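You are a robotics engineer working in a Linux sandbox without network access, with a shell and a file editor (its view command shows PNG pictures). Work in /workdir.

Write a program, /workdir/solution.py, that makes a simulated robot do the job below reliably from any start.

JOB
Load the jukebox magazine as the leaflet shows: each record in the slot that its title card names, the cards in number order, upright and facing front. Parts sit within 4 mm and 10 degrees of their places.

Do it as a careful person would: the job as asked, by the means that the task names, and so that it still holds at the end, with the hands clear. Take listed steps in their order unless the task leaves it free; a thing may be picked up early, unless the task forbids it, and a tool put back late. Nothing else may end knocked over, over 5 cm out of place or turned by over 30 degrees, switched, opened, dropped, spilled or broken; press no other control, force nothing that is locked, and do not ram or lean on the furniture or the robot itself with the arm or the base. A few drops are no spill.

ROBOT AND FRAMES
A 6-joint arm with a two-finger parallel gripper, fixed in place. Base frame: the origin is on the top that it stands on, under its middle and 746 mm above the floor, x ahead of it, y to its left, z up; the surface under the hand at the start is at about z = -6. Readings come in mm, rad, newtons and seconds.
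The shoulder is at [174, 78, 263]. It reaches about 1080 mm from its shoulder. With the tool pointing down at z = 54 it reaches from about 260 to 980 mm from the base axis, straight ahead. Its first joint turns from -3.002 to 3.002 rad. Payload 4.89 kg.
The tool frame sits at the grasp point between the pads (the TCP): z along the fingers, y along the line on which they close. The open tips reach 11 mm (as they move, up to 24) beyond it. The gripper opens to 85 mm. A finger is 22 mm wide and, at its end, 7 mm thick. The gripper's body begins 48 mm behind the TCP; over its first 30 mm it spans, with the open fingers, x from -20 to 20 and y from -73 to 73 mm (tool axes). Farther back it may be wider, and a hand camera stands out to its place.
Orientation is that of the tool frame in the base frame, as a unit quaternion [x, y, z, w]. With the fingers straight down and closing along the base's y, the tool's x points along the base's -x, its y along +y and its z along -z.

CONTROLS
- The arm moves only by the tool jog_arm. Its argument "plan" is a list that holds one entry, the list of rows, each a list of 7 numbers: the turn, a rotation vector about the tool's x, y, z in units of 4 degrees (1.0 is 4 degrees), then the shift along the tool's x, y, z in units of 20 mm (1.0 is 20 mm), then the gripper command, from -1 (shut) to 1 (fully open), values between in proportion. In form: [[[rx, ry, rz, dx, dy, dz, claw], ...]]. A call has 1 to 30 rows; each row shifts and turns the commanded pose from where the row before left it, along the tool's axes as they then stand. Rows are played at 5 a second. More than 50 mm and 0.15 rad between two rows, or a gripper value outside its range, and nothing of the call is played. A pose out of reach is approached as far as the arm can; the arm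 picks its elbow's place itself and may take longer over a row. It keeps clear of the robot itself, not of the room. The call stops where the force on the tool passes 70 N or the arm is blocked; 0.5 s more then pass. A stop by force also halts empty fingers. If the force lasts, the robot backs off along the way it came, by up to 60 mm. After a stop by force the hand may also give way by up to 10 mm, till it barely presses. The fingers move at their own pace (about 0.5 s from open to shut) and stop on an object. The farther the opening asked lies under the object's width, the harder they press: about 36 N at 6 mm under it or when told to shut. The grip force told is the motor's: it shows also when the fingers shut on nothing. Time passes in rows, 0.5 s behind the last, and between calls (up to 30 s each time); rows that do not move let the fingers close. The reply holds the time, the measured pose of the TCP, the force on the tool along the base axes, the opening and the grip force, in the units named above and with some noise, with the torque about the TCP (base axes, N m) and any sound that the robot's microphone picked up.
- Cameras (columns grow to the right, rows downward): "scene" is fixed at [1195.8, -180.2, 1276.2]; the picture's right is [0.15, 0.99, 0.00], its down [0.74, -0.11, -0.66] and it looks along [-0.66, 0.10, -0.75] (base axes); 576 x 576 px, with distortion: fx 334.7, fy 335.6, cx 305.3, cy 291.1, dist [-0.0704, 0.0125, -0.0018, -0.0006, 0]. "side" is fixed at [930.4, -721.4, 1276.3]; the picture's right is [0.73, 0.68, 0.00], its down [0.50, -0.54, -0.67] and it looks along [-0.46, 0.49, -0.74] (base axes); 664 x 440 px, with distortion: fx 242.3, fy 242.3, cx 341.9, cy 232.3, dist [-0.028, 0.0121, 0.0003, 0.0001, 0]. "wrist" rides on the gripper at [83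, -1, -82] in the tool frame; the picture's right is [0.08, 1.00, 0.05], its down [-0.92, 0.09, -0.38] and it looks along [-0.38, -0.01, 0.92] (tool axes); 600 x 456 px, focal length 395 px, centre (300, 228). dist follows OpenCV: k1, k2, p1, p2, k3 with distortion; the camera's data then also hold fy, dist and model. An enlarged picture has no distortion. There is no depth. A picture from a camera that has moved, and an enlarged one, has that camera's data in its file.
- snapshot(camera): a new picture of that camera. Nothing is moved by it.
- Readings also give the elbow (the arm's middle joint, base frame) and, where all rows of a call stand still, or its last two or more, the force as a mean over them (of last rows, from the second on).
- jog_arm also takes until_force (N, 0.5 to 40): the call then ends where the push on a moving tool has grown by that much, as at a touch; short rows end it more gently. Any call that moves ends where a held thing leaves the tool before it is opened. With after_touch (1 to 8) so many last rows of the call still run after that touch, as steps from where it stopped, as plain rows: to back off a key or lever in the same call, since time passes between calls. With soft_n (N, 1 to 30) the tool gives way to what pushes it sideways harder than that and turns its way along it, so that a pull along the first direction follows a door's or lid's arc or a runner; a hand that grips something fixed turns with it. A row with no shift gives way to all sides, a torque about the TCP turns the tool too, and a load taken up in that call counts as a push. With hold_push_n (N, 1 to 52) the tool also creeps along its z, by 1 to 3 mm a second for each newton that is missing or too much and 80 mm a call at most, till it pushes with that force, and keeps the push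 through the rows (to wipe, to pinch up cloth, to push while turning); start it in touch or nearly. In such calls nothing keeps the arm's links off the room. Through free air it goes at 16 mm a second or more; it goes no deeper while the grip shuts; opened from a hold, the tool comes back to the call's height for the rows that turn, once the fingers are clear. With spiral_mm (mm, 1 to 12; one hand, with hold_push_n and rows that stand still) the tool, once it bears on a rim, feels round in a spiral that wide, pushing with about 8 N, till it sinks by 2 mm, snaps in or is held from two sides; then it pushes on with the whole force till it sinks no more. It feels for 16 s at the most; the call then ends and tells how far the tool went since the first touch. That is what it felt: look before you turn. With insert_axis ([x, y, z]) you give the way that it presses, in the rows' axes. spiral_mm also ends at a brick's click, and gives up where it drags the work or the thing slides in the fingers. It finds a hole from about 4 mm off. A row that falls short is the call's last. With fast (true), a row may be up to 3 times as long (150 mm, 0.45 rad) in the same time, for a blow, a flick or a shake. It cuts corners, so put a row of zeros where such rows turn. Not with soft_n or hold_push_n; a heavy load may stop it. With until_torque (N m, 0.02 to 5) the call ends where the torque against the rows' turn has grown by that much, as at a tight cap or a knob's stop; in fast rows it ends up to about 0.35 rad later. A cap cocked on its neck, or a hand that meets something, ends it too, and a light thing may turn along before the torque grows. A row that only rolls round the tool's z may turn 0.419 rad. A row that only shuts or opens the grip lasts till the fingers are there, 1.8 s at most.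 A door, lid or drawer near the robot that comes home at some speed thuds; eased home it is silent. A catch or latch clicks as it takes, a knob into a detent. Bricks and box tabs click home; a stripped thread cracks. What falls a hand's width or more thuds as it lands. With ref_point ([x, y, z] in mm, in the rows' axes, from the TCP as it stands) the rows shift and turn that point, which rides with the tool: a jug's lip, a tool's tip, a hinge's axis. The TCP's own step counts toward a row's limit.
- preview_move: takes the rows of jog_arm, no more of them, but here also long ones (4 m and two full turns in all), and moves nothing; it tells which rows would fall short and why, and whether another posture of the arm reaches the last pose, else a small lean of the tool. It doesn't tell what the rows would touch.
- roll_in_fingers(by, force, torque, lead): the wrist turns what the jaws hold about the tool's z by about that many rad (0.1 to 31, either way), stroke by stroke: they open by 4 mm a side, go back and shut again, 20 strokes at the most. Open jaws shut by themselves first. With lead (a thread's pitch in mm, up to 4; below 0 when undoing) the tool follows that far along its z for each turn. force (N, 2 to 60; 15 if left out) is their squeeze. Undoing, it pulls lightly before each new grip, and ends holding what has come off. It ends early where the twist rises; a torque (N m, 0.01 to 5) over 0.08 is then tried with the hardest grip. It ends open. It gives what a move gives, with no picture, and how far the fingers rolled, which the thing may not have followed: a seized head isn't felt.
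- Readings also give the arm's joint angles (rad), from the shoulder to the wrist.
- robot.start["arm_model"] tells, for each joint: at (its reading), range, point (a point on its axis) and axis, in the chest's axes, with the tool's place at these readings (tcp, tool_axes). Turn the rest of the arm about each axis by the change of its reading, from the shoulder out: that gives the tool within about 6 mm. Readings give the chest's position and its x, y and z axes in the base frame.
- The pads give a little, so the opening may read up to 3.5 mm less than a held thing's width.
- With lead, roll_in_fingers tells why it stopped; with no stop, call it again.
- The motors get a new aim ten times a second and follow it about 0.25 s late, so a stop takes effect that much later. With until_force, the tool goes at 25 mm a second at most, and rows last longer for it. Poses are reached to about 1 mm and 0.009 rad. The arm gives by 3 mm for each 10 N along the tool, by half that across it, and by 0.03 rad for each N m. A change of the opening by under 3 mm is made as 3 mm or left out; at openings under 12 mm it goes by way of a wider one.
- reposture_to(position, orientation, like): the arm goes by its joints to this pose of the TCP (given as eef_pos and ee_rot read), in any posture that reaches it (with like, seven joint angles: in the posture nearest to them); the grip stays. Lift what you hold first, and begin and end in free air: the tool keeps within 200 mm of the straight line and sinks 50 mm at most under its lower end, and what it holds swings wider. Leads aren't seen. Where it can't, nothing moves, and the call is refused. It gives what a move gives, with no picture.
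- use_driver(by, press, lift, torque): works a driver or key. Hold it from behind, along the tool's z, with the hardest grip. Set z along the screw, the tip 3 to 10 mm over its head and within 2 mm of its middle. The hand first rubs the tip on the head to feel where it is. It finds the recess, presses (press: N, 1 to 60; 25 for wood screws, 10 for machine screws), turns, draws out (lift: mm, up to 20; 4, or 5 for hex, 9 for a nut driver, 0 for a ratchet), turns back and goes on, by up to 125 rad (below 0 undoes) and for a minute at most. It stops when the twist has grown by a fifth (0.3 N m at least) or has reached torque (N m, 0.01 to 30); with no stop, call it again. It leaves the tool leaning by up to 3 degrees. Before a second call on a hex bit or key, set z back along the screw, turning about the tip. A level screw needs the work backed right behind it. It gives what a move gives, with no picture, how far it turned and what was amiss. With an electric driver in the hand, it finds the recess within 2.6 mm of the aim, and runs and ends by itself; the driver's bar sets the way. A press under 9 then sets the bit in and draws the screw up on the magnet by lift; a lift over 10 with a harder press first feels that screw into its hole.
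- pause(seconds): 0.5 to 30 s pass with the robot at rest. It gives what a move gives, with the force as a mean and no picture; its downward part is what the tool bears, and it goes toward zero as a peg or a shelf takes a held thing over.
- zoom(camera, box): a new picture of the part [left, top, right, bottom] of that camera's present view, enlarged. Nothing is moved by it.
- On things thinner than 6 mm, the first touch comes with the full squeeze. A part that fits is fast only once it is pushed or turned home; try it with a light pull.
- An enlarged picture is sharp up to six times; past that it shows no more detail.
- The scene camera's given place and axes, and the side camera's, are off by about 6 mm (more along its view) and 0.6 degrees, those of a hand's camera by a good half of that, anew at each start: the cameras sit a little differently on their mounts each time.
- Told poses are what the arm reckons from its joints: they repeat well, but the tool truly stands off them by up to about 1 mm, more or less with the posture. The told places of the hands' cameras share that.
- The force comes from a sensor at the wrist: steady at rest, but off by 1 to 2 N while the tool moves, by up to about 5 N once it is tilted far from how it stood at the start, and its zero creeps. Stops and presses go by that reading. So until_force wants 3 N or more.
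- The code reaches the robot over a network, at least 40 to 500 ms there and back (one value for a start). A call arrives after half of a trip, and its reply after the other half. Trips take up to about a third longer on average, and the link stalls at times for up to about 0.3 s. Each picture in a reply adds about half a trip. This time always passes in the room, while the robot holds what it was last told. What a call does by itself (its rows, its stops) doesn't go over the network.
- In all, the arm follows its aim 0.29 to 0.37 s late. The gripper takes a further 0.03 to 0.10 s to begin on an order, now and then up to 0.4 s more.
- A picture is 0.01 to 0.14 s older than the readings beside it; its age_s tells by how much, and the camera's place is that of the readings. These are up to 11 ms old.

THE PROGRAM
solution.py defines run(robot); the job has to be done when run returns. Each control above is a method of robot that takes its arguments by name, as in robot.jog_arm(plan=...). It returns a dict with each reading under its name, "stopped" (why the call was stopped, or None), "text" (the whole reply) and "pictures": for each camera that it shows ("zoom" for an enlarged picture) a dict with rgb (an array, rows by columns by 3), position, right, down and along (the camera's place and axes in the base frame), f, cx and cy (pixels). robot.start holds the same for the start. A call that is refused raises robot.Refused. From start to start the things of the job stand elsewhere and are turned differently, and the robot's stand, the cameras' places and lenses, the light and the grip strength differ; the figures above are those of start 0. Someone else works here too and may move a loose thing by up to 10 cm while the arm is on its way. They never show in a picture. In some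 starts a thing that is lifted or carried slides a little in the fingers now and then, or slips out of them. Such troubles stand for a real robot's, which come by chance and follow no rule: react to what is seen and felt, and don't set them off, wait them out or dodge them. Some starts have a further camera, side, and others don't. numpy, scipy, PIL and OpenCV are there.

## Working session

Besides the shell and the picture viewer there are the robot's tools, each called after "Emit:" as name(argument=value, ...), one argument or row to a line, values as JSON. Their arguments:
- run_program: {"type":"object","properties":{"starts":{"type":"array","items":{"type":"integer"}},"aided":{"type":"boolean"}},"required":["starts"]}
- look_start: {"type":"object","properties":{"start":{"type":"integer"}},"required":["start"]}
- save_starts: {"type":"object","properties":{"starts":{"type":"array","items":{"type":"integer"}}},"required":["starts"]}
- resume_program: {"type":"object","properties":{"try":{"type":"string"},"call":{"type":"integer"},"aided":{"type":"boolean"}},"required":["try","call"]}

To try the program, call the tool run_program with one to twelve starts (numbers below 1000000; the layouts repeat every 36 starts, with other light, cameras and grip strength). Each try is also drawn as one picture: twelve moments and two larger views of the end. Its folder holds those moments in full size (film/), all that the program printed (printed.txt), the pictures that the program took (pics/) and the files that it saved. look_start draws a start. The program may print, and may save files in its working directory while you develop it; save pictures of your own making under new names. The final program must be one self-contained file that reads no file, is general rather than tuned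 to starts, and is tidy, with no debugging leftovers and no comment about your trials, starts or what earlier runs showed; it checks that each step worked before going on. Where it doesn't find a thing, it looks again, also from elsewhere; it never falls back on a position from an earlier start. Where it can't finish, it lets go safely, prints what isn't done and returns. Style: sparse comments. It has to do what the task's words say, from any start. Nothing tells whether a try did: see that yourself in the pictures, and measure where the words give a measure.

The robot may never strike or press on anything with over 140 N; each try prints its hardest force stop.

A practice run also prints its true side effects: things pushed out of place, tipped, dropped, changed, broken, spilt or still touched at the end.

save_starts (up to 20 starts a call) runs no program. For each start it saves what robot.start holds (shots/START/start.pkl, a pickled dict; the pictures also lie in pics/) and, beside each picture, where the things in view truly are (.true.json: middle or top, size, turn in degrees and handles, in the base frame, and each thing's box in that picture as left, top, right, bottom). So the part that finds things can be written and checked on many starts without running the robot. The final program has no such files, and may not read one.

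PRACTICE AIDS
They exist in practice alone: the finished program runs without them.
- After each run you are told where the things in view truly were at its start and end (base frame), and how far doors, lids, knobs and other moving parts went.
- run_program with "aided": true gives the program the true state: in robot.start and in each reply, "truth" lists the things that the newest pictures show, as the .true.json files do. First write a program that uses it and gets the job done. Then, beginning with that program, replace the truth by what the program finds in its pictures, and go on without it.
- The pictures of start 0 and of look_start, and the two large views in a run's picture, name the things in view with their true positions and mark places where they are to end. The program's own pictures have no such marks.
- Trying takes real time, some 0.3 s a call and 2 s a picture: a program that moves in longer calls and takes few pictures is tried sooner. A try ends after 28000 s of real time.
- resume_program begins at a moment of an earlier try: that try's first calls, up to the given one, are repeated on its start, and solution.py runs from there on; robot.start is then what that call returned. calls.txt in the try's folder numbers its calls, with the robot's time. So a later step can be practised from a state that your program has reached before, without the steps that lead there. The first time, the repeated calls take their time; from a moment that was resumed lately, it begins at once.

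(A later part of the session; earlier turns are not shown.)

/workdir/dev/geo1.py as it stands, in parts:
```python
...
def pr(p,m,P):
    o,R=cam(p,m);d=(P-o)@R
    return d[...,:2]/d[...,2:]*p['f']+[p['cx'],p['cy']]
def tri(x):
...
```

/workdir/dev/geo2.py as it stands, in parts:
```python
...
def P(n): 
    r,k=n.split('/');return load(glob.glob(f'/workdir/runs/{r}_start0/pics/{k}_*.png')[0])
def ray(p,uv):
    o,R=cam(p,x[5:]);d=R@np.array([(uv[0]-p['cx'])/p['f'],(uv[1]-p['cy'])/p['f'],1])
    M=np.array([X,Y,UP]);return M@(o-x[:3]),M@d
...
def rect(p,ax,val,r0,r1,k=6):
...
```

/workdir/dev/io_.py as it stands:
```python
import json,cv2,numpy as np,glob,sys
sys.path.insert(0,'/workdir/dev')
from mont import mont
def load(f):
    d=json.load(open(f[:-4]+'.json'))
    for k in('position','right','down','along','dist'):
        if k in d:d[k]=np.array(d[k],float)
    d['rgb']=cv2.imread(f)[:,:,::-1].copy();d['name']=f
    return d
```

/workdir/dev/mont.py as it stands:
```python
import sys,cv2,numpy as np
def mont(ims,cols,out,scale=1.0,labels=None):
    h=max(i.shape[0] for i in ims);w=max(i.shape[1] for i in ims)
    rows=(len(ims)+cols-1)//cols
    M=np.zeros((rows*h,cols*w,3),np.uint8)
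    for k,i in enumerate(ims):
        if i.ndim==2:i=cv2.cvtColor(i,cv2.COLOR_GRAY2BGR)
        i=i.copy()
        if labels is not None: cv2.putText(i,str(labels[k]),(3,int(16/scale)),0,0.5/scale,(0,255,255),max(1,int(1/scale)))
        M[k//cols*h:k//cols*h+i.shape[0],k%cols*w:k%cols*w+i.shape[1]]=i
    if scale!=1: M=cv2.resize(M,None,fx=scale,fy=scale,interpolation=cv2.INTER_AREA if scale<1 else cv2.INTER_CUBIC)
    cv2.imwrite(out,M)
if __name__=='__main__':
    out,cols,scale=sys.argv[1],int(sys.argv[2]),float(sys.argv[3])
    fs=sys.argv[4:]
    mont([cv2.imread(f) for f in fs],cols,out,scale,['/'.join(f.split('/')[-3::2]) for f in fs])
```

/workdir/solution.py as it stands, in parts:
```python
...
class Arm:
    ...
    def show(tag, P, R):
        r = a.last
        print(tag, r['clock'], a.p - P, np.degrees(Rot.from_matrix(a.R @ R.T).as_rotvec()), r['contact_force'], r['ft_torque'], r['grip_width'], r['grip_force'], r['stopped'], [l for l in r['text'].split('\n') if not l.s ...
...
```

Emit:
run_program(
  starts=[0],
  aided=true,
)

```text
start 0: the program ran to its end; ended at 56 s after 44 calls; force stops 0; side effects: jm record0 is still touched; picture: runs/007_start0/film.png
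truly, at the start (base frame, mm): red record middle [756.0, -406.0, 93.0], turned 129.0 degrees; red title card middle [449.0, -18.0, 20.0], turned 129.0 degrees; yellow record middle [865.0, -355.0, 93.0], turned 129.0 degrees; yellow title card middle [468.0, 128.0, 20.0], turned 129.0 degrees; green record middle [683.0, -440.0, 93.0], turned 129.0 degrees; green title card middle [490.0, 15.0, 20.0], turned 129.0 degrees; blue record middle [792.0, -389.0, 93.0], turned 129.0 degrees; blue title card middle [385.0, 60.0, 20.0], turned 129.0 degrees; orange record middle [718.0, -424.0, 93.0], turned 129.0 degrees; orange title card middle [427.0, 94.0, 20.0], turned 129.0 degrees; purple record middle [828.0, -372.0, 93.0], turned 129.0 degrees; purple title card middle [532.0, 49.0, 20.0], turned 129.0 degrees; magazine leaflet middle [460.0, -414.0, 121.0], turned 119.0 degrees; record magazine middle [603.0, -179.0, 25.0], turned 118.0 degrees
truly, at the end (base frame, mm): red record middle [755.0, -406.0, 191.0], turned 129.0 degrees; red title card middle [449.0, -18.0, 20.0], turned 129.0 degrees; yellow record middle [865.0, -355.0, 93.0], turned 129.0 degrees; yellow title card middle [468.0, 128.0, 20.0], turned 129.0 degrees; green record middle [683.0, -440.0, 93.0], turned 129.0 degrees; green title card middle [490.0, 15.0, 20.0], turned 129.0 degrees; blue record middle [792.0, -389.0, 93.0], turned 129.0 degrees; blue title card middle [385.0, 60.0, 20.0], turned 129.0 degrees; orange record middle [718.0, -424.0, 93.0], turned 129.0 degrees; orange title card middle [427.0, 94.0, 20.0], turned 129.0 degrees; purple record middle [828.0, -372.0, 93.0], turned 129.0 degrees; purple title card middle [534.0, 50.0, 20.0], turned 129.0 degrees; magazine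 leaflet middle [460.0, -414.0, 121.0], turned 119.0 degrees; record magazine middle [603.0, -179.0, 25.0], turned 118.0 degrees
[ 0.   -0.26 -0.03] [-0.6, -0.7, 0.4] [0.1, -0.07, 0.01] 3.2 31.6 None []
stopped stopped in row 13: the force on the tool changed by as much as was asked; the commanded pose now lies on the row's line, as far along as the tool got
touch 33.4 [ 0.5  0.1 -0.3] [ 0.11 -0.31 -0.03] [-0.4, -0.3, 0.7] [0.05, -0.05, 0.02] 3.2 31.4 stopped in row 13: the force on the tool changed by as much as was asked; the commanded pose now lies on the row's line, as far along as the tool got ["stopped in row 13: the force on the tool changed by as much as was asked; the commanded pose now lies on the row's line, as far along as the tool got"]
pause 34.5 [ 0.5  0.1 -0.3] [ 0.   -0.26 -0.03] [-0.4, -0.2, 0.5] [0.04, -0.04, 0.02] 3.2 31.1 None ['mean force: [-0.42, -0.37, 0.47]']
zero 35.7 [ 0.5  0.1 -0.3] [ 0.   -0.26 -0.03] [-0.5, -0.3, 0.6] [0.05, -0.04, 0.02] 3.2 31.4 None ['mean force: [-0.46, -0.28, 0.44]']
open 37.4 [ 0.5  0.2 -0.3] [-0.51 -0.27  0.07] [-0.2, -0.3, 0.1] [0.05, -0.03, 0.02] 12.8 0.0 None ['mean force: [-0.45, -0.36, 0.17]']
go 39.8 [ 0.1 -0.3 -0.2] [ 0.1   0.21 -0.44] [-0.2, -0.6, -1.1] [0.09, -0.02, -0.01] 12.8 0.0 None []
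shut 40.9 [ 0.1 -0.3 59.8] [ 0.1   0.21 -0.44] [-0.3, -0.6, -0.9] [0.09, -0.03, -0.01] 0.0 28.7 None ['mean force: [-0.15, -0.77, -1.1]']
1.00 times; it has an f, cx and cy of its own [{'name': 'purple title card', 'centre': [534.0, 50.0, 20.0], 'size': [78.0, 3.0, 37.0], 'yaw': 129.0, 'tilt': 7, 'foot_top_z': [2.0, 39.0]}] [532.1  48.7 109.3]
go 45.8 [-11.63  16.02  55.57] [0.26 0.02 0.03] [-0.3, -0.9, 0.0] [0.11, -0.02, 0.05] 26.0 0.1 None []
go 48.0 [0.57 0.52 0.57] [-0.28  0.03  0.18] [-0.1, -1.6, 0.1] [0.23, 0.01, 0.05] 26.0 0.0 None []
pause 49.1 [0.47 0.62 0.57] [-0.28  0.03  0.18] [-0.1, -1.4, 0.4] [0.21, 0.03, 0.05] 26.0 0.1 None ['mean force: [-0.13, -1.49, 0.25]']
shut 50.3 [0.47 0.52 0.67] [-0.28  0.03  0.18] [0.2, -1.6, 0.7] [0.22, 0.05, 0.04] 2.0 29.6 None ['mean force: [0.0, -1.52, 0.52]']
pause 51.4 [0.47 0.52 0.67] [-0.28  0.03  0.18] [0.1, -1.5, 0.6] [0.18, 0.03, 0.03] 2.0 30.2 None ['mean force: [0.12, -1.62, 0.56]']
go 54.1 [-0.23 -0.18 -0.63] [ 0.21 -0.08  0.04] [0.3, -1.2, -1.2] [0.16, 0.03, 0.03] 2.0 29.8 None []
pause 55.2 [-0.23 -0.28 -0.83] [ 0.21 -0.08  0.04] [0.0, -0.9, -1.3] [0.12, 0.01, 0.03] 2.0 30.0 None ['mean force: [0.23, -1.09, -1.43]']
[{'name': 'red record', 'centre': [755.0, -406.0, 191.0], 'size': [170.0, 170.0, 2.0], 'yaw': 129.0, 'tilt': 90, 'foot_top_z': [106.0, 277.0]}] [ 737.  -383.1  273.9]
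```

```bash
cd /workdir && head -24 runs/007_start0/printed.txt | cut -c1-200; python3 dev/mont.py dev/m1.png 4 0.75 $(ls runs/007_start0/pics/*.png | grep -v 000_); cat runs/007_start0/pics/*zoom.json | cut -c1-900
```

```text
go 3.5 [-0.6 -0.2  0.1] [0.   0.   0.07] [-0.9, -0.1, -0.2] [0.01, -0.12, 0.0] 85.2 0.2 None []
pause 4.6 [-0.1 -0.4 -0.1] [ 0.26  0.   -0.03] [-0.5, -0.2, 0.0] [0.02, -0.08, 0.01] 85.2 0.1 None ['mean force: [-0.62, -0.23, -0.09]']
zero 5.8 [-0.1 -0.4 -0.1] [ 0.26  0.   -0.03] [-0.8, -0.2, 0.0] [0.03, -0.11, 0.0] 85.2 0.1 None ['mean force: [-0.61, -0.23, -0.07]']
zero 7.0 [-0.1 -0.4 -0.1] [ 0.26  0.   -0.03] [-0.7, -0.3, 0.0] [0.04, -0.1, 0.0] 85.2 0.2 None ['mean force: [-0.6, -0.22, -0.07]']
corr 8.0 [ 0.1 -0.5 -0.2] [-0.31  0.15 -0.03] [-0.7, -0.6, 0.1] [0.08, -0.09, 0.0] 85.2 0.1 None []
corr 9.0 [ 0.  -0.4 -0.2] [ 0.15  0.05 -0.03] [-0.8, -0.5, -0.1] [0.06, -0.1, 0.01] 85.2 0.2 None []
corr 10.0 [0.2 0.7 0.8] [ 0.15  0.05 -0.03] [-0.4, -0.5, 0.1] [0.06, -0.06, 0.0] 85.2 0.0 None []
go 11.8 [-0.2 -1.2 -0.7] [-0.36  0.04 -0.08] [-0.2, -0.5, -0.1] [0.07, -0.04, 0.02] 85.2 0.1 None []
pause 12.8 [-0.1 -1.2 -0.7] [-0.35 -0.21 -0.03] [-0.4, -0.3, -0.1] [0.03, -0.06, 0.01] 85.2 0.0 None ['mean force: [-0.47, -0.48, -0.11]']
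zero 14.0 [-0.1 -1.2 -0.7] [-0.31 -0.11  0.07] [-0.6, -0.5, -0.2] [0.07, -0.09, 0.01] 85.2 0.0 None ['mean force: [-0.46, -0.5, -0.12]']
zero 15.2 [-0.1 -1.2 -0.7] [-0.31 -0.11  0.07] [-0.4, -0.7, -0.2] [0.1, -0.06, 0.02] 85.2 0.1 None ['mean force: [-0.46, -0.51, -0.15]']
corr 16.2 [0.1 0.4 0.4] [ 0.16 -0.2   0.07] [-0.1, -0.6, -0.8] [0.09, -0.02, 0.01] 85.2 0.0 None []
corr 17.2 [0.1 0.4 0.3] [ 0.16 -0.2   0.07] [-0.3, -0.6, -0.8] [0.09, -0.05, 0.0] 85.2 0.0 None []
corr 18.2 [ 0.1 -0.5 -0.7] [-0.31  0.4   0.07] [-0.4, -0.5, -0.6] [0.06, -0.05, 0.01] 85.2 0.0 None []
go 19.4 [0.1 0.4 0.1] [ 0.31 -0.15 -0.03] [-0.1, 0.0, 0.3] [0.0, -0.02, 0.0] 20.8 0.1 None []
go 21.1 [ 0.3  0.1 -0.1] [-0.31 -0.11 -0.03] [-0.6, -0.8, 0.2] [0.11, -0.08, 0.02] 20.8 0.0 None []
go 22.1 [ 0.4 -0.8 -0.3] [0.2  0.16 0.07] [-1.0, -0.9, -0.3] [0.12, -0.14, 0.0] 20.8 0.0 None []
shut 23.2 [-0.1 -0.3 -0.2] [0.2  0.16 0.07] [-0.6, 0.0, 0.0] [0.05, -0.13, 0.0] 3.2 31.2 None ['mean force: [-0.3, -0.21, -0.02]']
pause 24.3 [-0.1 -0.3 -0.2] [0.2  0.16 0.07] [-0.7, 0.0, -0.1] [0.07, -0.16, 0.02] 3.2 32.0 None ['mean force: [-0.59, -0.15, -0.07]']
go 26.7 [-0.4 -0.1  0.3] [0.1  0.21 0.07] [-0.6, -0.5, -0.7] [0.07, -0.09, -0.01] 3.2 31.6 None []
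pause 27.8 [-0.5 -0.1  0.1] [0.1  0.21 0.07] [-0.7, -0.1, -0.5] [0.01, -0.09, -0.02] 3.2 31.4 None ['mean force: [-0.58, -0.16, -0.63]']
[{'name': 'purple title card', 'centre': [531.0, 49.0, 81.0], 'size': [78.0, 3.0, 37.0], 'yaw': 129.0, 'tilt': 0, 'foot_top_z': [62.0, 99.0]}] [531.5  48.9 109.6]
go 30.3 [0.1 0.  9.8] [ 0.   -0.26 -0.03] [-0.6, -0.7, 0.4] [0.1, -0.07, 0.01] 3.2 31.6 None []
stopped stopped in row 13: the force on the tool changed by as much as was asked; the commanded pose now lies on the row's line, as far along as the tool got
{"position": [478.1, 113.1, 191.8], "right": [0.7203, 0.692, -0.0476], "down": [0.655, -0.6559, 0.3751], "along": [0.2283, -0.3014, -0.9258], "f": 899.8, "cx": 300.0, "cy": 132.2, "age_s": 0.035}{"position": [478.9, 112.9, 191.2], "right": [0.7262, 0.6858, -0.0481], "down": [0.6495, -0.6616, 0.3746], "along": [0.2251, -0.3033, -0.9259], "f": 394.7, "cx": 300.0, "cy": 228.0, "age_s": 0.046}{"position": [930.4, -721.4, 1276.3], "right": [0.7313, 0.6821, 0.0], "down": [0.5035, -0.5398, -0.6746], "along": [-0.4601, 0.4933, -0.7382], "f": 1312.2, "cx": 227.9, "cy": -365.5, "age_s": 0.044}
```

View /workdir/dev/m1.png

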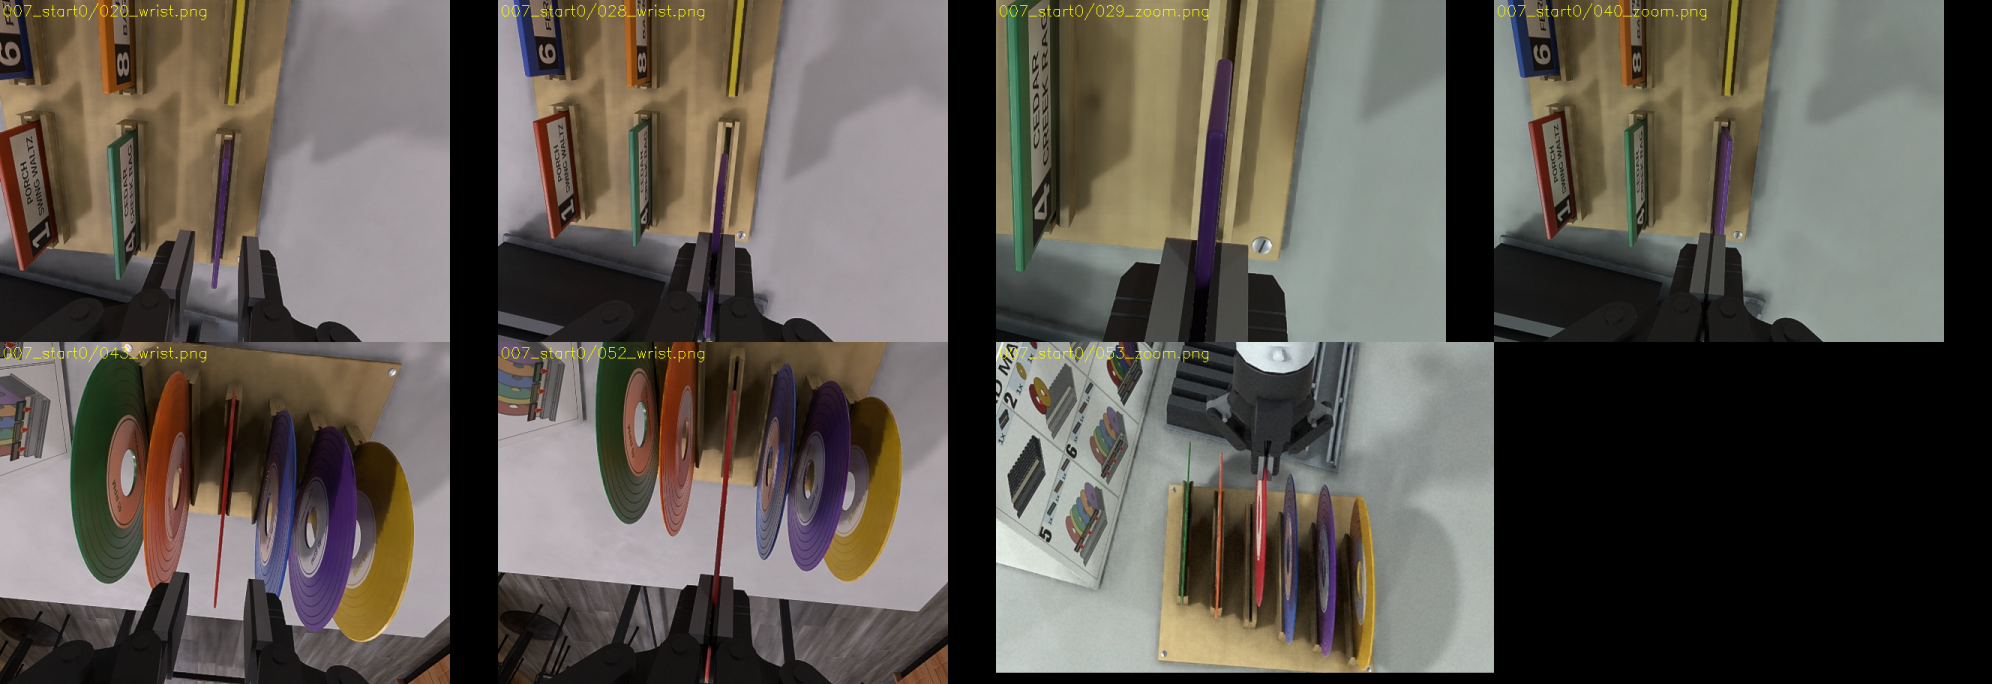

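```bash
cd /workdir/dev && sed -i "s/\[p\['cx'\],p\['cy'\]\]/[p['cx']-.5,p['cy']-.5]/" geo1.py && sed -i "s/(uv\[0\]-p\['cx'\])/(uv[0]+.5-p['cx'])/; s/(uv\[1\]-p\['cy'\])/(uv[1]+.5-p['cy'])/" geo2.py && python3 geo1.py | tail -12 && cat > t.py <<'E'
from geo2 import *
mont([rect(P('005/027'),2,-14.5,(25,135),(-42,5),8),rect(P('005/027'),2,-38,(25,135),(-85,-38),8),rect(P('005/012'),2,-14.5,(25,135),(-42,5),8),rect(P('005/012'),2,-38,(25,135),(-85,-38),8),rect(P('005/022'),2,4,(-40,70),(5,52),8),rect(P('005/032'),2,-14.5,(-135,-25),(-42,5),8)],2,'m1.png')
E
python3 t.py
```

```text
57 0.22312515524191295 [ 637.84 -160.69   53.35] 118.0016089992537 23.47521855621546 [ 1.7   1.85 -6.05] [ 0.12  0.37 -0.03]
-0.19014687930667012 -39.363227774498554 59.35242258484873
/004_start0/pics/013_wrist.png 10 [0.18 0.15] [0.1  0.17]
s/004_start0/pics/014_zoom.png 6 [ 0.14 -0.2 ] [0.11 0.08]
s/005_start0/pics/007_zoom.png 2 [-0.65  1.34] [0.06 0.03]
s/005_start0/pics/008_zoom.png 1 [-0.62  0.87] [0. 0.]
/005_start0/pics/011_wrist.png 9 [ 0.1  -0.13] [0.11 0.19]
/005_start0/pics/026_wrist.png 8 [-0.07  0.12] [0.25 0.14]
/005_start0/pics/031_wrist.png 10 [-0.    0.02] [0.2  0.13]
s/005_start0/pics/032_zoom.png 3 [-0.07 -0.01] [0.12 0.02]
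s/005_start0/pics/033_zoom.png 4 [-0.06 -0.29] [0.07 0.06]
s/005_start0/pics/034_zoom.png 4 [-0.22 -0.24] [0.06 0.06]
```

View /workdir/dev/m1.png

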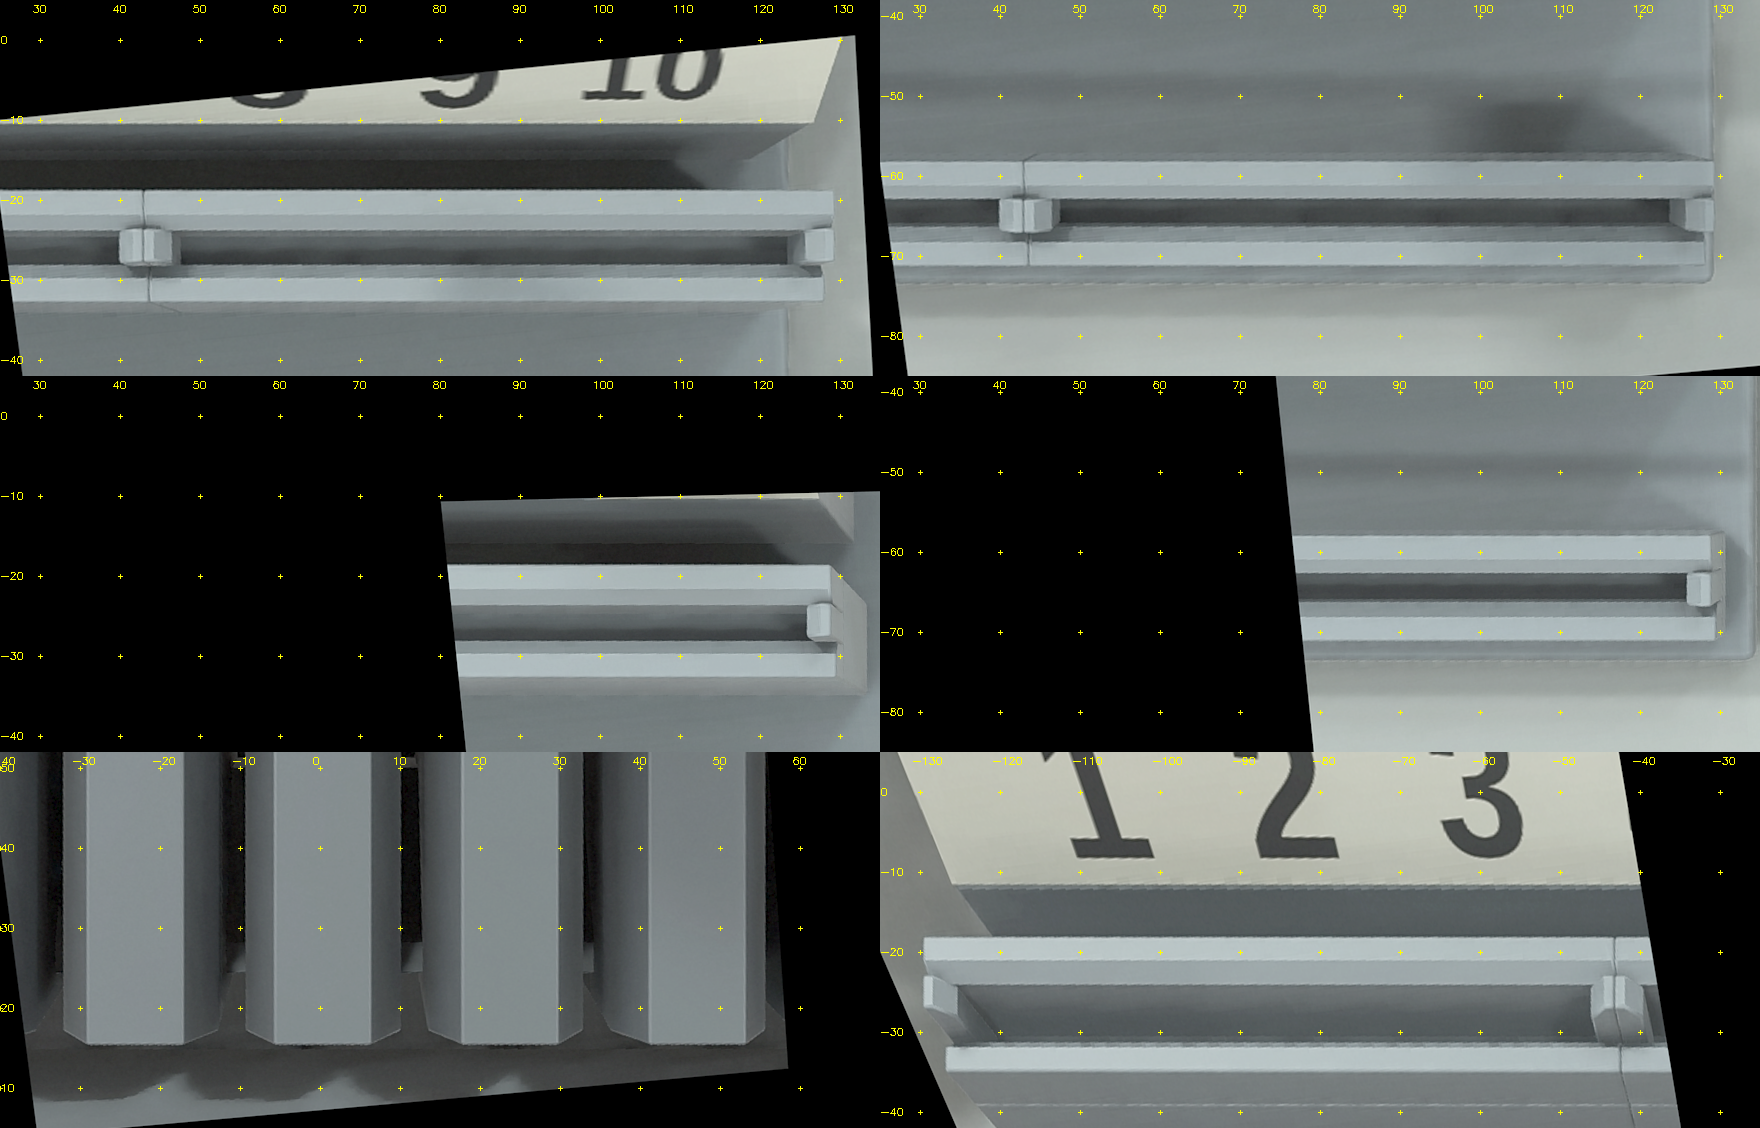

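```bash
cd /workdir && cat > dev/aided.py <<'E'
import json
import numpy as np
import cv2
from scipy.spatial.transform import Rotation as Rot

UP = np.array([0.0, 0.0, 1.0])
TIP = 24.0


class Trouble(Exception):
    pass


def unit(v):
    return np.asarray(v, float) / np.linalg.norm(v)


def wrap(a):
    return (a + np.pi) % (2 * np.pi) - np.pi


def about_z(a):
    c, s = np.cos(a), np.sin(a)
    return np.array([[c, -s, 0], [s, c, 0], [0, 0, 1.0]])


def tool_axes(head, pitch):
    c, s = np.cos(pitch), np.sin(pitch)
    return about_z(head) @ np.array([[c, 0, -s], [0, -1, 0], [-s, 0, -c]])


class Arm:
    def __init__(self, robot):
        self.robot = robot
        self.read(robot.start)
        self.aim, self.aim_axes = self.pos.copy(), self.axes.copy()
        self.head = np.pi + wrap(np.arctan2(self.axes[1, 0], self.axes[0, 0]) - np.pi)
        self.pitch = -np.arcsin(self.axes[2, 0])
        self.claw = 1.0
        self.pivot = np.array(robot.start['arm_model']['point'][0], float)

    def read(self, reply):
        self.reply = reply
        self.pos = np.array(reply['eef_pos'], float)
        self.axes = Rot.from_quat(reply['ee_rot']).as_matrix()
        self.force = np.array(reply.get('mean force', reply['contact_force']), float)
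        self.width = reply['grip_width']
        ex = [l for l in reply['text'].split('\n') if not l.startswith(('clock', 'eef', 'ee_', 'contact_force:', 'ft_', 'grip_', 'joint', 'elbow', 'chest', 'mean f')) and 'as much as was asked' not in l]
        if ex:
            print('   NOTE', reply['clock'], ex)

    def unwound(self, pos, head):
        d = pos - self.pivot
        middle = np.pi + np.arctan2(d[1], d[0]) - np.arcsin(min(1, 135 / np.hypot(d[0], d[1])))
        return middle + wrap(head - middle)

    def move(self, *stops, step=45.0, **options):
        poses = []
        pos, head, pitch = self.aim, self.head, self.pitch
        for stop in stops:
            to, to_head, to_pitch = stop if isinstance(stop, tuple) else (stop, head, pitch)
            if to_head != head:
                to_head = self.unwound(to, to_head)
            turn = np.hypot(to_head - head, to_pitch - pitch)
            n = int(np.ceil(max(np.linalg.norm(to - pos) / step, turn / 0.13, 1)))
            poses += [(pos + (to - pos) * t, head + (to_head - head) * t, pitch + (to_pitch - pitch) * t) for t in np.arange(1, n + 1) / n]
            pos, head, pitch = to, to_head, to_pitch
        for first in range(0, len(poses), 30):
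            rows, part = [], poses[first:first + 30]
            for pos, self.head, self.pitch in part:
                axes = tool_axes(self.head, self.pitch)
                turn = Rot.from_matrix(self.aim_axes.T @ axes).as_rotvec(degrees=True)
                rows.append(np.r_[turn / 4, self.aim_axes.T @ (pos - self.aim) / 20, self.claw].tolist())
                self.aim, self.aim_axes = pos, axes
            self.read(self.robot.jog_arm(plan=[rows], **options))
            miss = self.pos - self.aim
            twist = Rot.from_matrix(self.aim_axes.T @ self.axes).as_rotvec()
            if self.reply['stopped'] or np.linalg.norm(miss) > 4 or np.linalg.norm(twist) > 0.03:
                self.aim, self.aim_axes = self.pos.copy(), self.axes.copy()
                self.head = self.unwound(self.pos, np.arctan2(self.axes[1, 0], self.axes[0, 0]))
                self.pitch = -np.arcsin(self.axes[2, 0])
                if 'until_force' not in options:
                    print('   SHORT', miss, twist)
                return False
            self.aim = self.aim + 0.3 * miss
            self.aim_axes = self.aim_axes @ Rot.from_rotvec(0.3 * twist).as_matrix()
        return True

    def grip(self, opening):
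        self.claw = opening / 42.5 - 1
        self.read(self.robot.jog_arm(plan=[[[0] * 6 + [self.claw]]]))

    def rest(self):
        self.read(self.robot.pause(seconds=0.5))
        return self.force


def run(robot):
    np.set_printoptions(suppress=True, precision=1, linewidth=200)
    T = {t['name']: t for t in robot.start['truth']}
    a = Arm(robot)
    w = robot.start['pictures']['wrist']
    cam_t = a.axes.T @ (w['position'] - a.pos)
    sight = a.axes.T @ (w['along'] - 0.12 * w['down'])
    meta = []

    def upd(r):
        for t in r['truth']:
            o = T.get(t['name'])
            if o and 'magazine' in t['name'] and (np.linalg.norm(np.subtract(o['centre'], t['centre'])) > 1.1 or o['yaw'] != t['yaw']):
                print('   MOVED', a.reply['clock'], t['name'], o['centre'], o['yaw'], t['centre'], t['yaw'])
            T[t['name']] = t

    def snap(tag, box=None, camera='wrist'):
        r = robot.zoom(camera=camera, box=box) if box else robot.snapshot(camera=camera)
        upd(r)
        meta.append(dict(tag=tag, pos=a.pos.tolist(), axes=a.axes.tolist(), truth=dict(T), seen=[t['name'] for t in r['truth']]))
        json.dump(meta, open('meta.json', 'w'))

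    def look(tag, eye, target, head, span=None, both=False):
        d = (target - eye) @ about_z(head)
        pitch = np.arctan2(-d[0], -d[2]) - np.arctan2(-sight[0], sight[2])
        a.move((eye - tool_axes(head, pitch) @ cam_t, head, pitch))
        a.rest()
        box = [0, 0, 600, 456]
        if span:
            Rc = a.axes @ Rot.from_quat(robot.start['ee_rot']).as_matrix().T @ np.column_stack([w['right'], w['down'], w['along']])
            d = (target - eye) @ Rc
            u, v = d[:2] / d[2] * w['f'] + [300, 228]
            h = min(228, span / 2 / d[2] * w['f'])
            wd = h * 600 / 456
            u, v = np.clip(u, wd, 600 - wd), np.clip(v, h, 456 - h)
            box = [u - wd, v - h, u + wd, v + h]
        snap(tag, box)
        if both:
            snap(tag + '_plain')

    def frame():
        m = T['record magazine']
        s = (m['size'][0] + m['size'][1]) / (271 + 234.2)
        yaw = np.radians(m['yaw'])
        o = np.array(m['centre']) + about_z(yaw) @ [0, -40.2 * s, 28.8 * s]
        return (lambda x, y, z, k=1: o + about_z(yaw) @ [x * k, y * k, z * k]), yaw, s

    a.claw = -0.5
    a.move(np.r_[a.pos[:2], 420])
    az0 = np.arctan2(a.pos[1], a.pos[0])
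    for az in sorted((-1.0, -0.3, 0.4), reverse=bool(az0 > -0.3)):
        look('scan', about_z(az) @ [600, 0, 540], about_z(az) @ [600, 0, 0], az + np.pi / 2)
    M, yaw, s = frame()
    D = np.radians
    look('magC', M(0, -90, 330), M(0, 0, 0), yaw + D(90), 220)
    look('magB', M(90, -100, 290), M(0, 0, 0), yaw, 270)
    look('rec1', M(-50, 110, 350), M(-270, 20, 60), yaw + D(20), 380)
    look('rec2', M(-50, -120, 350), M(-270, 20, 60), yaw - D(32), 380, True)
    look('magD', M(-40, -290, 260), M(0, 0, 0), yaw - D(100), 220)
    look('magA', M(0, -130, 290), M(0, 0, 0), yaw - D(90), 220)
    look('card1', M(280, -210, 270), M(280, 20, -30), yaw - D(85), 320, True)
    cc = np.mean([t['centre'] for n, t in T.items() if n.endswith('card')], 0)
    cy = D(T['red title card']['yaw'])
    look('card2', cc + about_z(cy) @ [-110, -230, 280], cc, cy - D(105), 200)
    look('card3', cc + about_z(cy) @ [110, -170, 310], cc, cy - D(50), 220)

    def inhand(name, tag):
        upd(a.reply)
        t = T[name]
        print('  ', tag, a.reply['clock'], 'w', a.width, a.axes.T @ (np.array(t['centre']) - a.pos), 'tilt', t['tilt'], 'fresh', any(x['name'] == name for x in a.reply['truth']))

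    def lower(seat, guard):
        free = a.rest()
        for i in range(4):
            touched = not a.move(seat - 8 * UP, step=2.0, until_force=guard)
            f = a.rest() - free
            print('   touch', touched, (a.pos - seat) @ about_z(yaw), f @ about_z(yaw))
            if a.pos[2] - seat[2] < 2.5:
                break
            seat = seat + np.r_[f[:2], 0] * 0.25
            a.move(np.r_[seat[:2], a.pos[2] + 2])

    order = dict(red=1, yellow=3, green=4, blue=6, orange=8, purple=10)
    for col, n in order.items():
        name = col + ' record'
        t = T[name]
        c, r = np.array(t['centre']), t['size'][0] / 2
        h = yaw + wrap(2 * (D(t['yaw']) - yaw)) / 2
        out = -tool_axes(h, 0.35)[:, 2]
        g = c + out * (r + TIP - 28)
        a.claw = 24 / 42.5 - 1
        a.move((g + out * 90, h, 0.35))
        snap('pre ' + name)
        a.move(g, step=15)
        a.grip(0)
        print(name)
        inhand(name, 'shut')
        high = g + about_z(h) @ [35, 0, 2 * r + 15]
        a.move(g + 75 * UP, step=15)
        inhand(name, 'lift')
        snap('held ' + name)
        M, yaw, s = frame()
        out = -tool_axes(yaw - np.pi / 2, 0.35)[:, 2]
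        seat = M((n - 5.5) * 24, 85.3, 33.5, s) + out * (r + TIP - 28)
        a.move(high, (np.r_[seat[:2], high[2]], yaw - np.pi / 2, 0.35), step=35)
        snap('over ' + name, [0, 0, 600, 456])
        inhand(name, 'over')
        if a.width < 1:
            print('   LOST', T[name]); snap('lost', camera='scene'); print(T[name]); continue
        M, yaw, s = frame()
        seat = M((n - 5.5) * 24, 85.3, 33.5, s) + out * (r + TIP - 28)
        a.move((seat + 72 * UP, yaw - np.pi / 2, 0.35), step=25)
        inhand(name, 'hover')
        a.move(seat + 12 * UP, step=5, until_force=5)
        lower(seat, 4)
        inhand(name, 'down')
        a.grip(9)
        a.move(a.aim + out * 45, a.aim + out * 45 + 50 * UP, step=20)
        snap('placed ' + name)
        print('   END', (np.array(T[name]['centre']) - M(0, 0, 0)) @ about_z(yaw) / s - [(n - 5.5) * 24, 0, 0], T[name]['tilt'], T[name]['yaw'] - np.degrees(yaw))
    for k, col in enumerate(order):
        name = col + ' title card'
        t = T[name]
        c, h, top = np.array(t['centre']), D(t['yaw']), t['size'][2] / 2
        off = np.array([(4, -12, -4)[k % 3] * s, 0, top + TIP - 16])
        g = c + about_z(h) @ off
        a.claw = 20 / 42.5 - 1
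        a.move((np.r_[g[:2], a.aim[2]], h, 0), g + 45 * UP)
        snap('pre ' + name)
        a.move(g, step=10)
        a.grip(0)
        print(name)
        inhand(name, 'shut')
        snap('shut ' + name, [150, 110, 450, 380])
        a.move(g + 30 * UP, step=8)
        inhand(name, 'lift')
        M, yaw, s = frame()
        place = ((k % 3 - 1) * 88, (-26.3, -66.2)[k // 3], (-26.5, -51)[k // 3] + 19)
        seat = M(*place, s) + about_z(yaw) @ off
        front = seat + about_z(yaw) @ [0, -110 - place[1], 0]
        z = M(0, 0, 70)[2]
        a.move(np.r_[g[:2], z], (M(220, -110, 70), yaw, 0), np.r_[front[:2], z], step=30)
        snap('front ' + name, [0, 0, 600, 456])
        inhand(name, 'front')
        if a.width < 1:
            print('   LOST', T[name]); snap('lost', camera='scene'); print(T[name]); a.move(M(220, -110, 100)); continue
        M, yaw, s = frame()
        seat = M(*place, s) + about_z(yaw) @ off
        a.move((np.r_[seat[:2], z], yaw, 0), seat + 20 * UP, step=15)
        snap('hover ' + name, [150, 110, 450, 380])
        inhand(name, 'hover')
        lower(seat, 3)
        inhand(name, 'down')
        a.grip(10)
        a.move(np.r_[a.aim[:2], z], np.r_[front[:2], z], step=15)
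        snap('placed ' + name)
        print('   END', (np.array(T[name]['centre']) - M(*place, s)) @ about_z(yaw), T[name]['tilt'], T[name]['yaw'] - np.degrees(yaw))
        a.move(M(220, -110, 100))
    a.move(M(220, -150, 220))
    look('end1', M(130, -220, 290), M(0, -20, 0), yaw - D(55), 260)
    look('end2', M(-60, -290, 280), M(0, 0, 10), yaw - D(100), 320)
    M, yaw, s = frame()
    for n, t in T.items():
        print(n, (np.array(t['centre']) - M(0, 0, 0)) @ about_z(yaw) / s, t['tilt'], end='; ')
E
cp dev/aided.py solution.py
```

```text
(no output)
```

Emit:
run_program(
  starts=[0],
  aided=true,
)

```text
start 0: the program ran to its end; ended at 458 s after 322 calls; force stops 0; side effects: none; picture: runs/008_start0/film.png
truly, at the start (base frame, mm): red record middle [756.0, -406.0, 93.0], turned 129.0 degrees; red title card middle [449.0, -18.0, 20.0], turned 129.0 degrees; yellow record middle [865.0, -355.0, 93.0], turned 129.0 degrees; yellow title card middle [468.0, 128.0, 20.0], turned 129.0 degrees; green record middle [683.0, -440.0, 93.0], turned 129.0 degrees; green title card middle [490.0, 15.0, 20.0], turned 129.0 degrees; blue record middle [792.0, -389.0, 93.0], turned 129.0 degrees; blue title card middle [385.0, 60.0, 20.0], turned 129.0 degrees; orange record middle [718.0, -424.0, 93.0], turned 129.0 degrees; orange title card middle [427.0, 94.0, 20.0], turned 129.0 degrees; purple record middle [828.0, -372.0, 93.0], turned 129.0 degrees; purple title card middle [532.0, 49.0, 20.0], turned 129.0 degrees; magazine leaflet middle [460.0, -414.0, 121.0], turned 119.0 degrees; record magazine middle [603.0, -179.0, 25.0], turned 118.0 degrees
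truly, at the end (base frame, mm): red record middle [614.0, -294.0, 93.0], turned 28.0 degrees; red title card middle [701.0, -225.0, 46.0], turned 118.0 degrees; yellow record middle [591.0, -252.0, 93.0], turned 28.0 degrees; yellow title card middle [659.0, -150.0, 46.0], turned 118.0 degrees; green record middle [579.0, -229.0, 93.0], turned 28.0 degrees; green title card middle [620.0, -73.0, 46.0], turned 118.0 degrees; blue record middle [558.0, -189.0, 93.0], turned 28.0 degrees; blue title card middle [735.0, -206.0, 22.0], turned 118.0 degrees; orange record middle [536.0, -148.0, 93.0], turned 28.0 degrees; orange title card middle [694.0, -130.0, 22.0], turned 118.0 degrees; purple record middle [514.0, -106.0, 93.0], turned 28.0 degrees; purple title card middle [653.0, -56.0, 22.0], turned 118.0 degrees; record magazine middle [603.0, -179.0, 25.0], turned 118.0 degrees
 w 3.2 [ 3.4 -0.6 26.7] tilt 0 fresh True
   lift 340.3 w 3.2 [ 3.8 -0.2 26.6] tilt 0 fresh True
   front 343.7 w 3.2 [ 3.7 -0.9 27. ] tilt 0 fresh True
   hover 346.4 w 3.2 [ 3.9 -1.  27. ] tilt 0 fresh True
   touch True [-0.1 -0.6 10.3] [ 0.1 -0.3  0.1]
   touch True [ 0.  0. -0.] [ 0.5 -0.4  0.9]
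   down 355.5 w 3.2 [ 3.4 -0.3 26.3] tilt 0 fresh True
   END [0.  1.1 0.2] 2 -1.4210854715202004e-14
blue title card
   shut 366.7 w 3.2 [-3.3  0.4 26.7] tilt 1 fresh True
   lift 368.4 w 3.2 [-2.9 -0.5 26. ] tilt 0 fresh True
   front 373.6 w 3.2 [-2.7 -0.2 26.9] tilt 0 fresh True
   hover 375.9 w 3.2 [-3.3 -0.2 26.9] tilt 0 fresh True
   touch True [-0.8 -0.1  6.1] [-0.1 -0.4 -0. ]
   touch True [-0.4 -0.8  6.8] [-0.1  0.3  0.1]
   touch True [-0.2 -0.4  8.6] [-2.5  0.4 -0.6]
   touch True [-0.1 -0.1  0.8] [0.1 0.1 0.6]
   down 391.6 w 3.2 [-2.8 -0.  27.2] tilt 0 fresh True
   END [0.7 1.1 0.1] 2 -1.4210854715202004e-14
orange title card
   shut 402.9 w 3.2 [11.8 -0.  25.1] tilt 0 fresh True
   lift 404.6 w 3.2 [12.  -0.3 25.4] tilt 0 fresh True
   front 408.8 w 3.2 [11.3 -0.8 25.9] tilt 0 fresh True
   hover 411.2 w 3.2 [11.4 -0.1 26.2] tilt 0 fresh True
   touch True [-0.6  0.1  9.6] [ 0.7  0.2 -0.2]
   touch True [0.6 0.2 0. ] [-0.   0.2 -0.1]
   down 420.0 w 3.2 [11.5 -0.5 26.4] tilt 0 fresh True
   END [0.5 0.7 0.1] 0 -1.4210854715202004e-14
purple title card
   shut 430.8 w 3.2 [ 3.7 -0.5 27.5] tilt 0 fresh True
   lift 432.6 w 3.2 [ 3.5 -0.1 27.2] tilt 0 fresh True
   front 435.5 w 3.2 [ 3.8 -0.3 27.3] tilt 0 fresh True
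   hover 437.9 w 3.2 [ 3.8 -0.7 27.5] tilt 0 fresh True
   touch True [-0.6 -0.1  1. ] [-0.4  0.3  0.2]
   down 443.4 w 3.2 [ 3.4  0.  27.4] tilt 0 fresh True
   END [-0.9  2.1  0.1] 5 -1.4210854715202004e-14
   NOTE 456.6 ['out of reach, approached as far as the arm can: row 7 (row 7: joint 3 at its end (1 is at the shoulder); short by 12.0 mm and 0.087 rad)']
   SHORT [-9.   7.6 -1.2] [-0.   0.  -0.1]
red record [-109.1   85.5   40.7] 91; red title card [-88.6 -26.2  -7.3] 0; yellow record [-60.2  86.1  40.7] 90; yellow title card [ -0.7 -24.3  -7.3] 6; green record [-33.6  85.9  40.7] 88; green title card [ 87.6 -26.   -7.3] 0; blue record [12.6 85.6 40.7] 90; blue title card [-87.8 -66.  -31.9] 1; orange record [60.2 85.8 40.7] 90; orange title card [  0.6 -65.5 -31.9] 0; purple record [108.6  85.5  40.7] 89; purple title card [ 87.1 -64.  -31.9] 5; magazine leaflet [-143.5  282.2   69.4] 0; record magazine [  0.   40.2 -28.8] 0;
```

```bash
cd /workdir; cat runs/008_start0/printed.txt | grep -v "lift\|shut\|front" | cut -c1-160 | head -48
```

```text
   NOTE 34.3 ['out of reach, approached as far as the arm can: row 10 (row 10: joint 3 at its end (1 is at the shoulder); short by 5.0 mm and 0.035 rad)']
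   SHORT [-1.8 -4.3  1.2] [-0.  0. -0.]
red record
   over 61.8 w 2.0 [-0.1  0.3 80.7] tilt 90 fresh True
   hover 63.8 w 2.0 [-1.   0.3 80.6] tilt 90 fresh True
   touch True [ 0.1 -0.1  6.5] [-0.4 -0.4  1.2]
   touch True [-0.7 -0.1  6.3] [-0.1  0.6  0.3]
   touch True [ 0.1 -0.8  6. ] [-0.4  0.4  0.2]
   touch True [-0.1  0.1  6.6] [-0.1 -0.6  0.1]
   down 82.5 w 2.0 [-0.3  0.3 80.5] tilt 90 fresh True
   END [-1.1 85.5 40.7] 91 -90.00000000000001
yellow record
   over 99.9 w 2.0 [-1.2  0.3 79.9] tilt 90 fresh True
   hover 101.8 w 2.0 [-1.4 -0.3 80.3] tilt 90 fresh True
   touch True [-0.  -0.2  6.3] [-0.4  0.6  0.9]
   touch True [ 0.1 -0.   6.5] [-0.2  0.5  0.4]
   touch True [0.1 0.2 6.7] [-0.6 -0.2  1. ]
   touch True [ 0.1 -0.1  6.6] [-0.6  0.4  0.6]
   down 120.5 w 2.0 [-1.  -0.3 80.7] tilt 90 fresh True
   END [-0.2 86.1 40.7] 90 -90.00000000000001
green record
   over 137.6 w 2.0 [-0.6  0.6 81.4] tilt 90 fresh True
   hover 139.5 w 2.0 [-0.7 -0.2 81.7] tilt 90 fresh True
   touch True [-0.  -0.2  7.1] [-0.3 -1.   0.5]
   touch True [0.3 0.5 7.4] [ 0.2 -0.3  0.1]
   touch True [0.2 0.  6.9] [-0.2  0.   0.8]
   touch True [-0.3 -0.5  7.5] [ 0.2 -0.4 -0.7]
   down 158.2 w 2.0 [-1.   0.1 80.9] tilt 90 fresh True
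   END [ 2.4 85.9 40.7] 89 -90.00000000000001
blue record
   over 175.7 w 2.0 [-0.3  0.6 80.3] tilt 90 fresh True
   hover 177.6 w 2.0 [-0.3  0.2 80.4] tilt 90 fresh True
   touch True [-0.8  0.   6.4] [0.2 0.3 0.3]
   touch True [ 0.1 -0.3  6.4] [-0.9  0.6  0.4]
   touch True [ 0.4 -0.3  6.4] [0.4 0.  0.6]
   touch True [-0.2  0.3  6.9] [ 0.3 -0.9  0.3]
   down 196.1 w 2.0 [-1.  -0.1 80.8] tilt 90 fresh True
   END [ 0.6 85.6 40.7] 90 -90.00000000000001
orange record
   over 213.4 w 2.0 [-0.4  0.7 81. ] tilt 90 fresh True
   hover 215.4 w 2.0 [-0.8 -0.3 80.5] tilt 90 fresh True
   touch True [ 0.2 -0.2  6.5] [0.2 0.6 0.9]
   touch True [-0.  -0.   6.4] [0.7 0.2 0.2]
   touch True [-0.2 -0.5  6.3] [ 0.6 -0.2  0.7]
   touch True [0.1 0.1 6.7] [ 0.5 -0.1  0.7]
   down 234.1 w 2.0 [-0.3  0.2 80.9] tilt 90 fresh True
   END [ 1.1 85.3 40.7] 89 -90.00000000000001
purple record
```

```bash
cd /workdir && cat runs/008_start0/printed.txt | grep -A40 "^red title" | grep -v "lift\|shut\|front" | cut -c1-160 | head -18; cat >> dev/io_.py <<'E'
def run_pics(d):
    meta=json.load(open(d+'/meta.json'))
    fs=[f for f in sorted(glob.glob(d+'/pics/*.png'),key=lambda f:int(f.split('/')[-1].split('_')[0])) if '/000_' not in f]
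    assert len(fs)==len(meta),(len(fs),len(meta))
    for m,f in zip(meta,fs): m['file']=f
    return meta
E
cat > dev/show.py <<'E'
from io_ import *
import re
# show.py out cols scale tagregex dirs...
out,cols,scale,pat=sys.argv[1],int(sys.argv[2]),float(sys.argv[3]),sys.argv[4]
ims=[];lab=[]
for d in sys.argv[5:]:
    for m in run_pics(d):
        if re.fullmatch(pat,m['tag']): ims.append(cv2.imread(m['file']));lab.append(d.split('_start')[-1]+' '+m['tag'])
mont(ims,cols,out,scale,lab)
E
python3 dev/show.py dev/m1.png 5 0.62 'scan|mag.|rec.|card.|over purple record|placed purple record|front orange title card|hover orange title card|placed orange title card|end.|held blue record' runs/008_start0
```

```text
red title card
   hover 292.9 w 3.2 [-3.7  0.3 27.3] tilt 0 fresh True
   touch True [ 0.  -0.2  6.4] [ 0.6  0.5 -1.4]
   touch True [-0.1 -0.2  0.5] [ 0.5 -0.3 -0.3]
   down 301.9 w 3.2 [-4.6 -0.1 26.8] tilt 0 fresh True
   END [-0.1  1.   0.2] 2 -1.4210854715202004e-14
yellow title card
   hover 321.8 w 3.2 [12.1 -0.5 26.7] tilt 1 fresh True
   touch True [-0.1  0.1  0.4] [ 0.1 -0.2  0.7]
   down 327.4 w 3.2 [11.6 -0.5 26.7] tilt 0 fresh True
   END [-0.7  2.   0.2] 6 -1.4210854715202004e-14
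green title card
   hover 346.4 w 3.2 [ 3.9 -1.  27. ] tilt 0 fresh True
   touch True [-0.1 -0.6 10.3] [ 0.1 -0.3  0.1]
   touch True [ 0.  0. -0.] [ 0.5 -0.4  0.9]
   down 355.5 w 3.2 [ 3.4 -0.3 26.3] tilt 0 fresh True
   END [0.  1.1 0.2] 2 -1.4210854715202004e-14
blue title card
```

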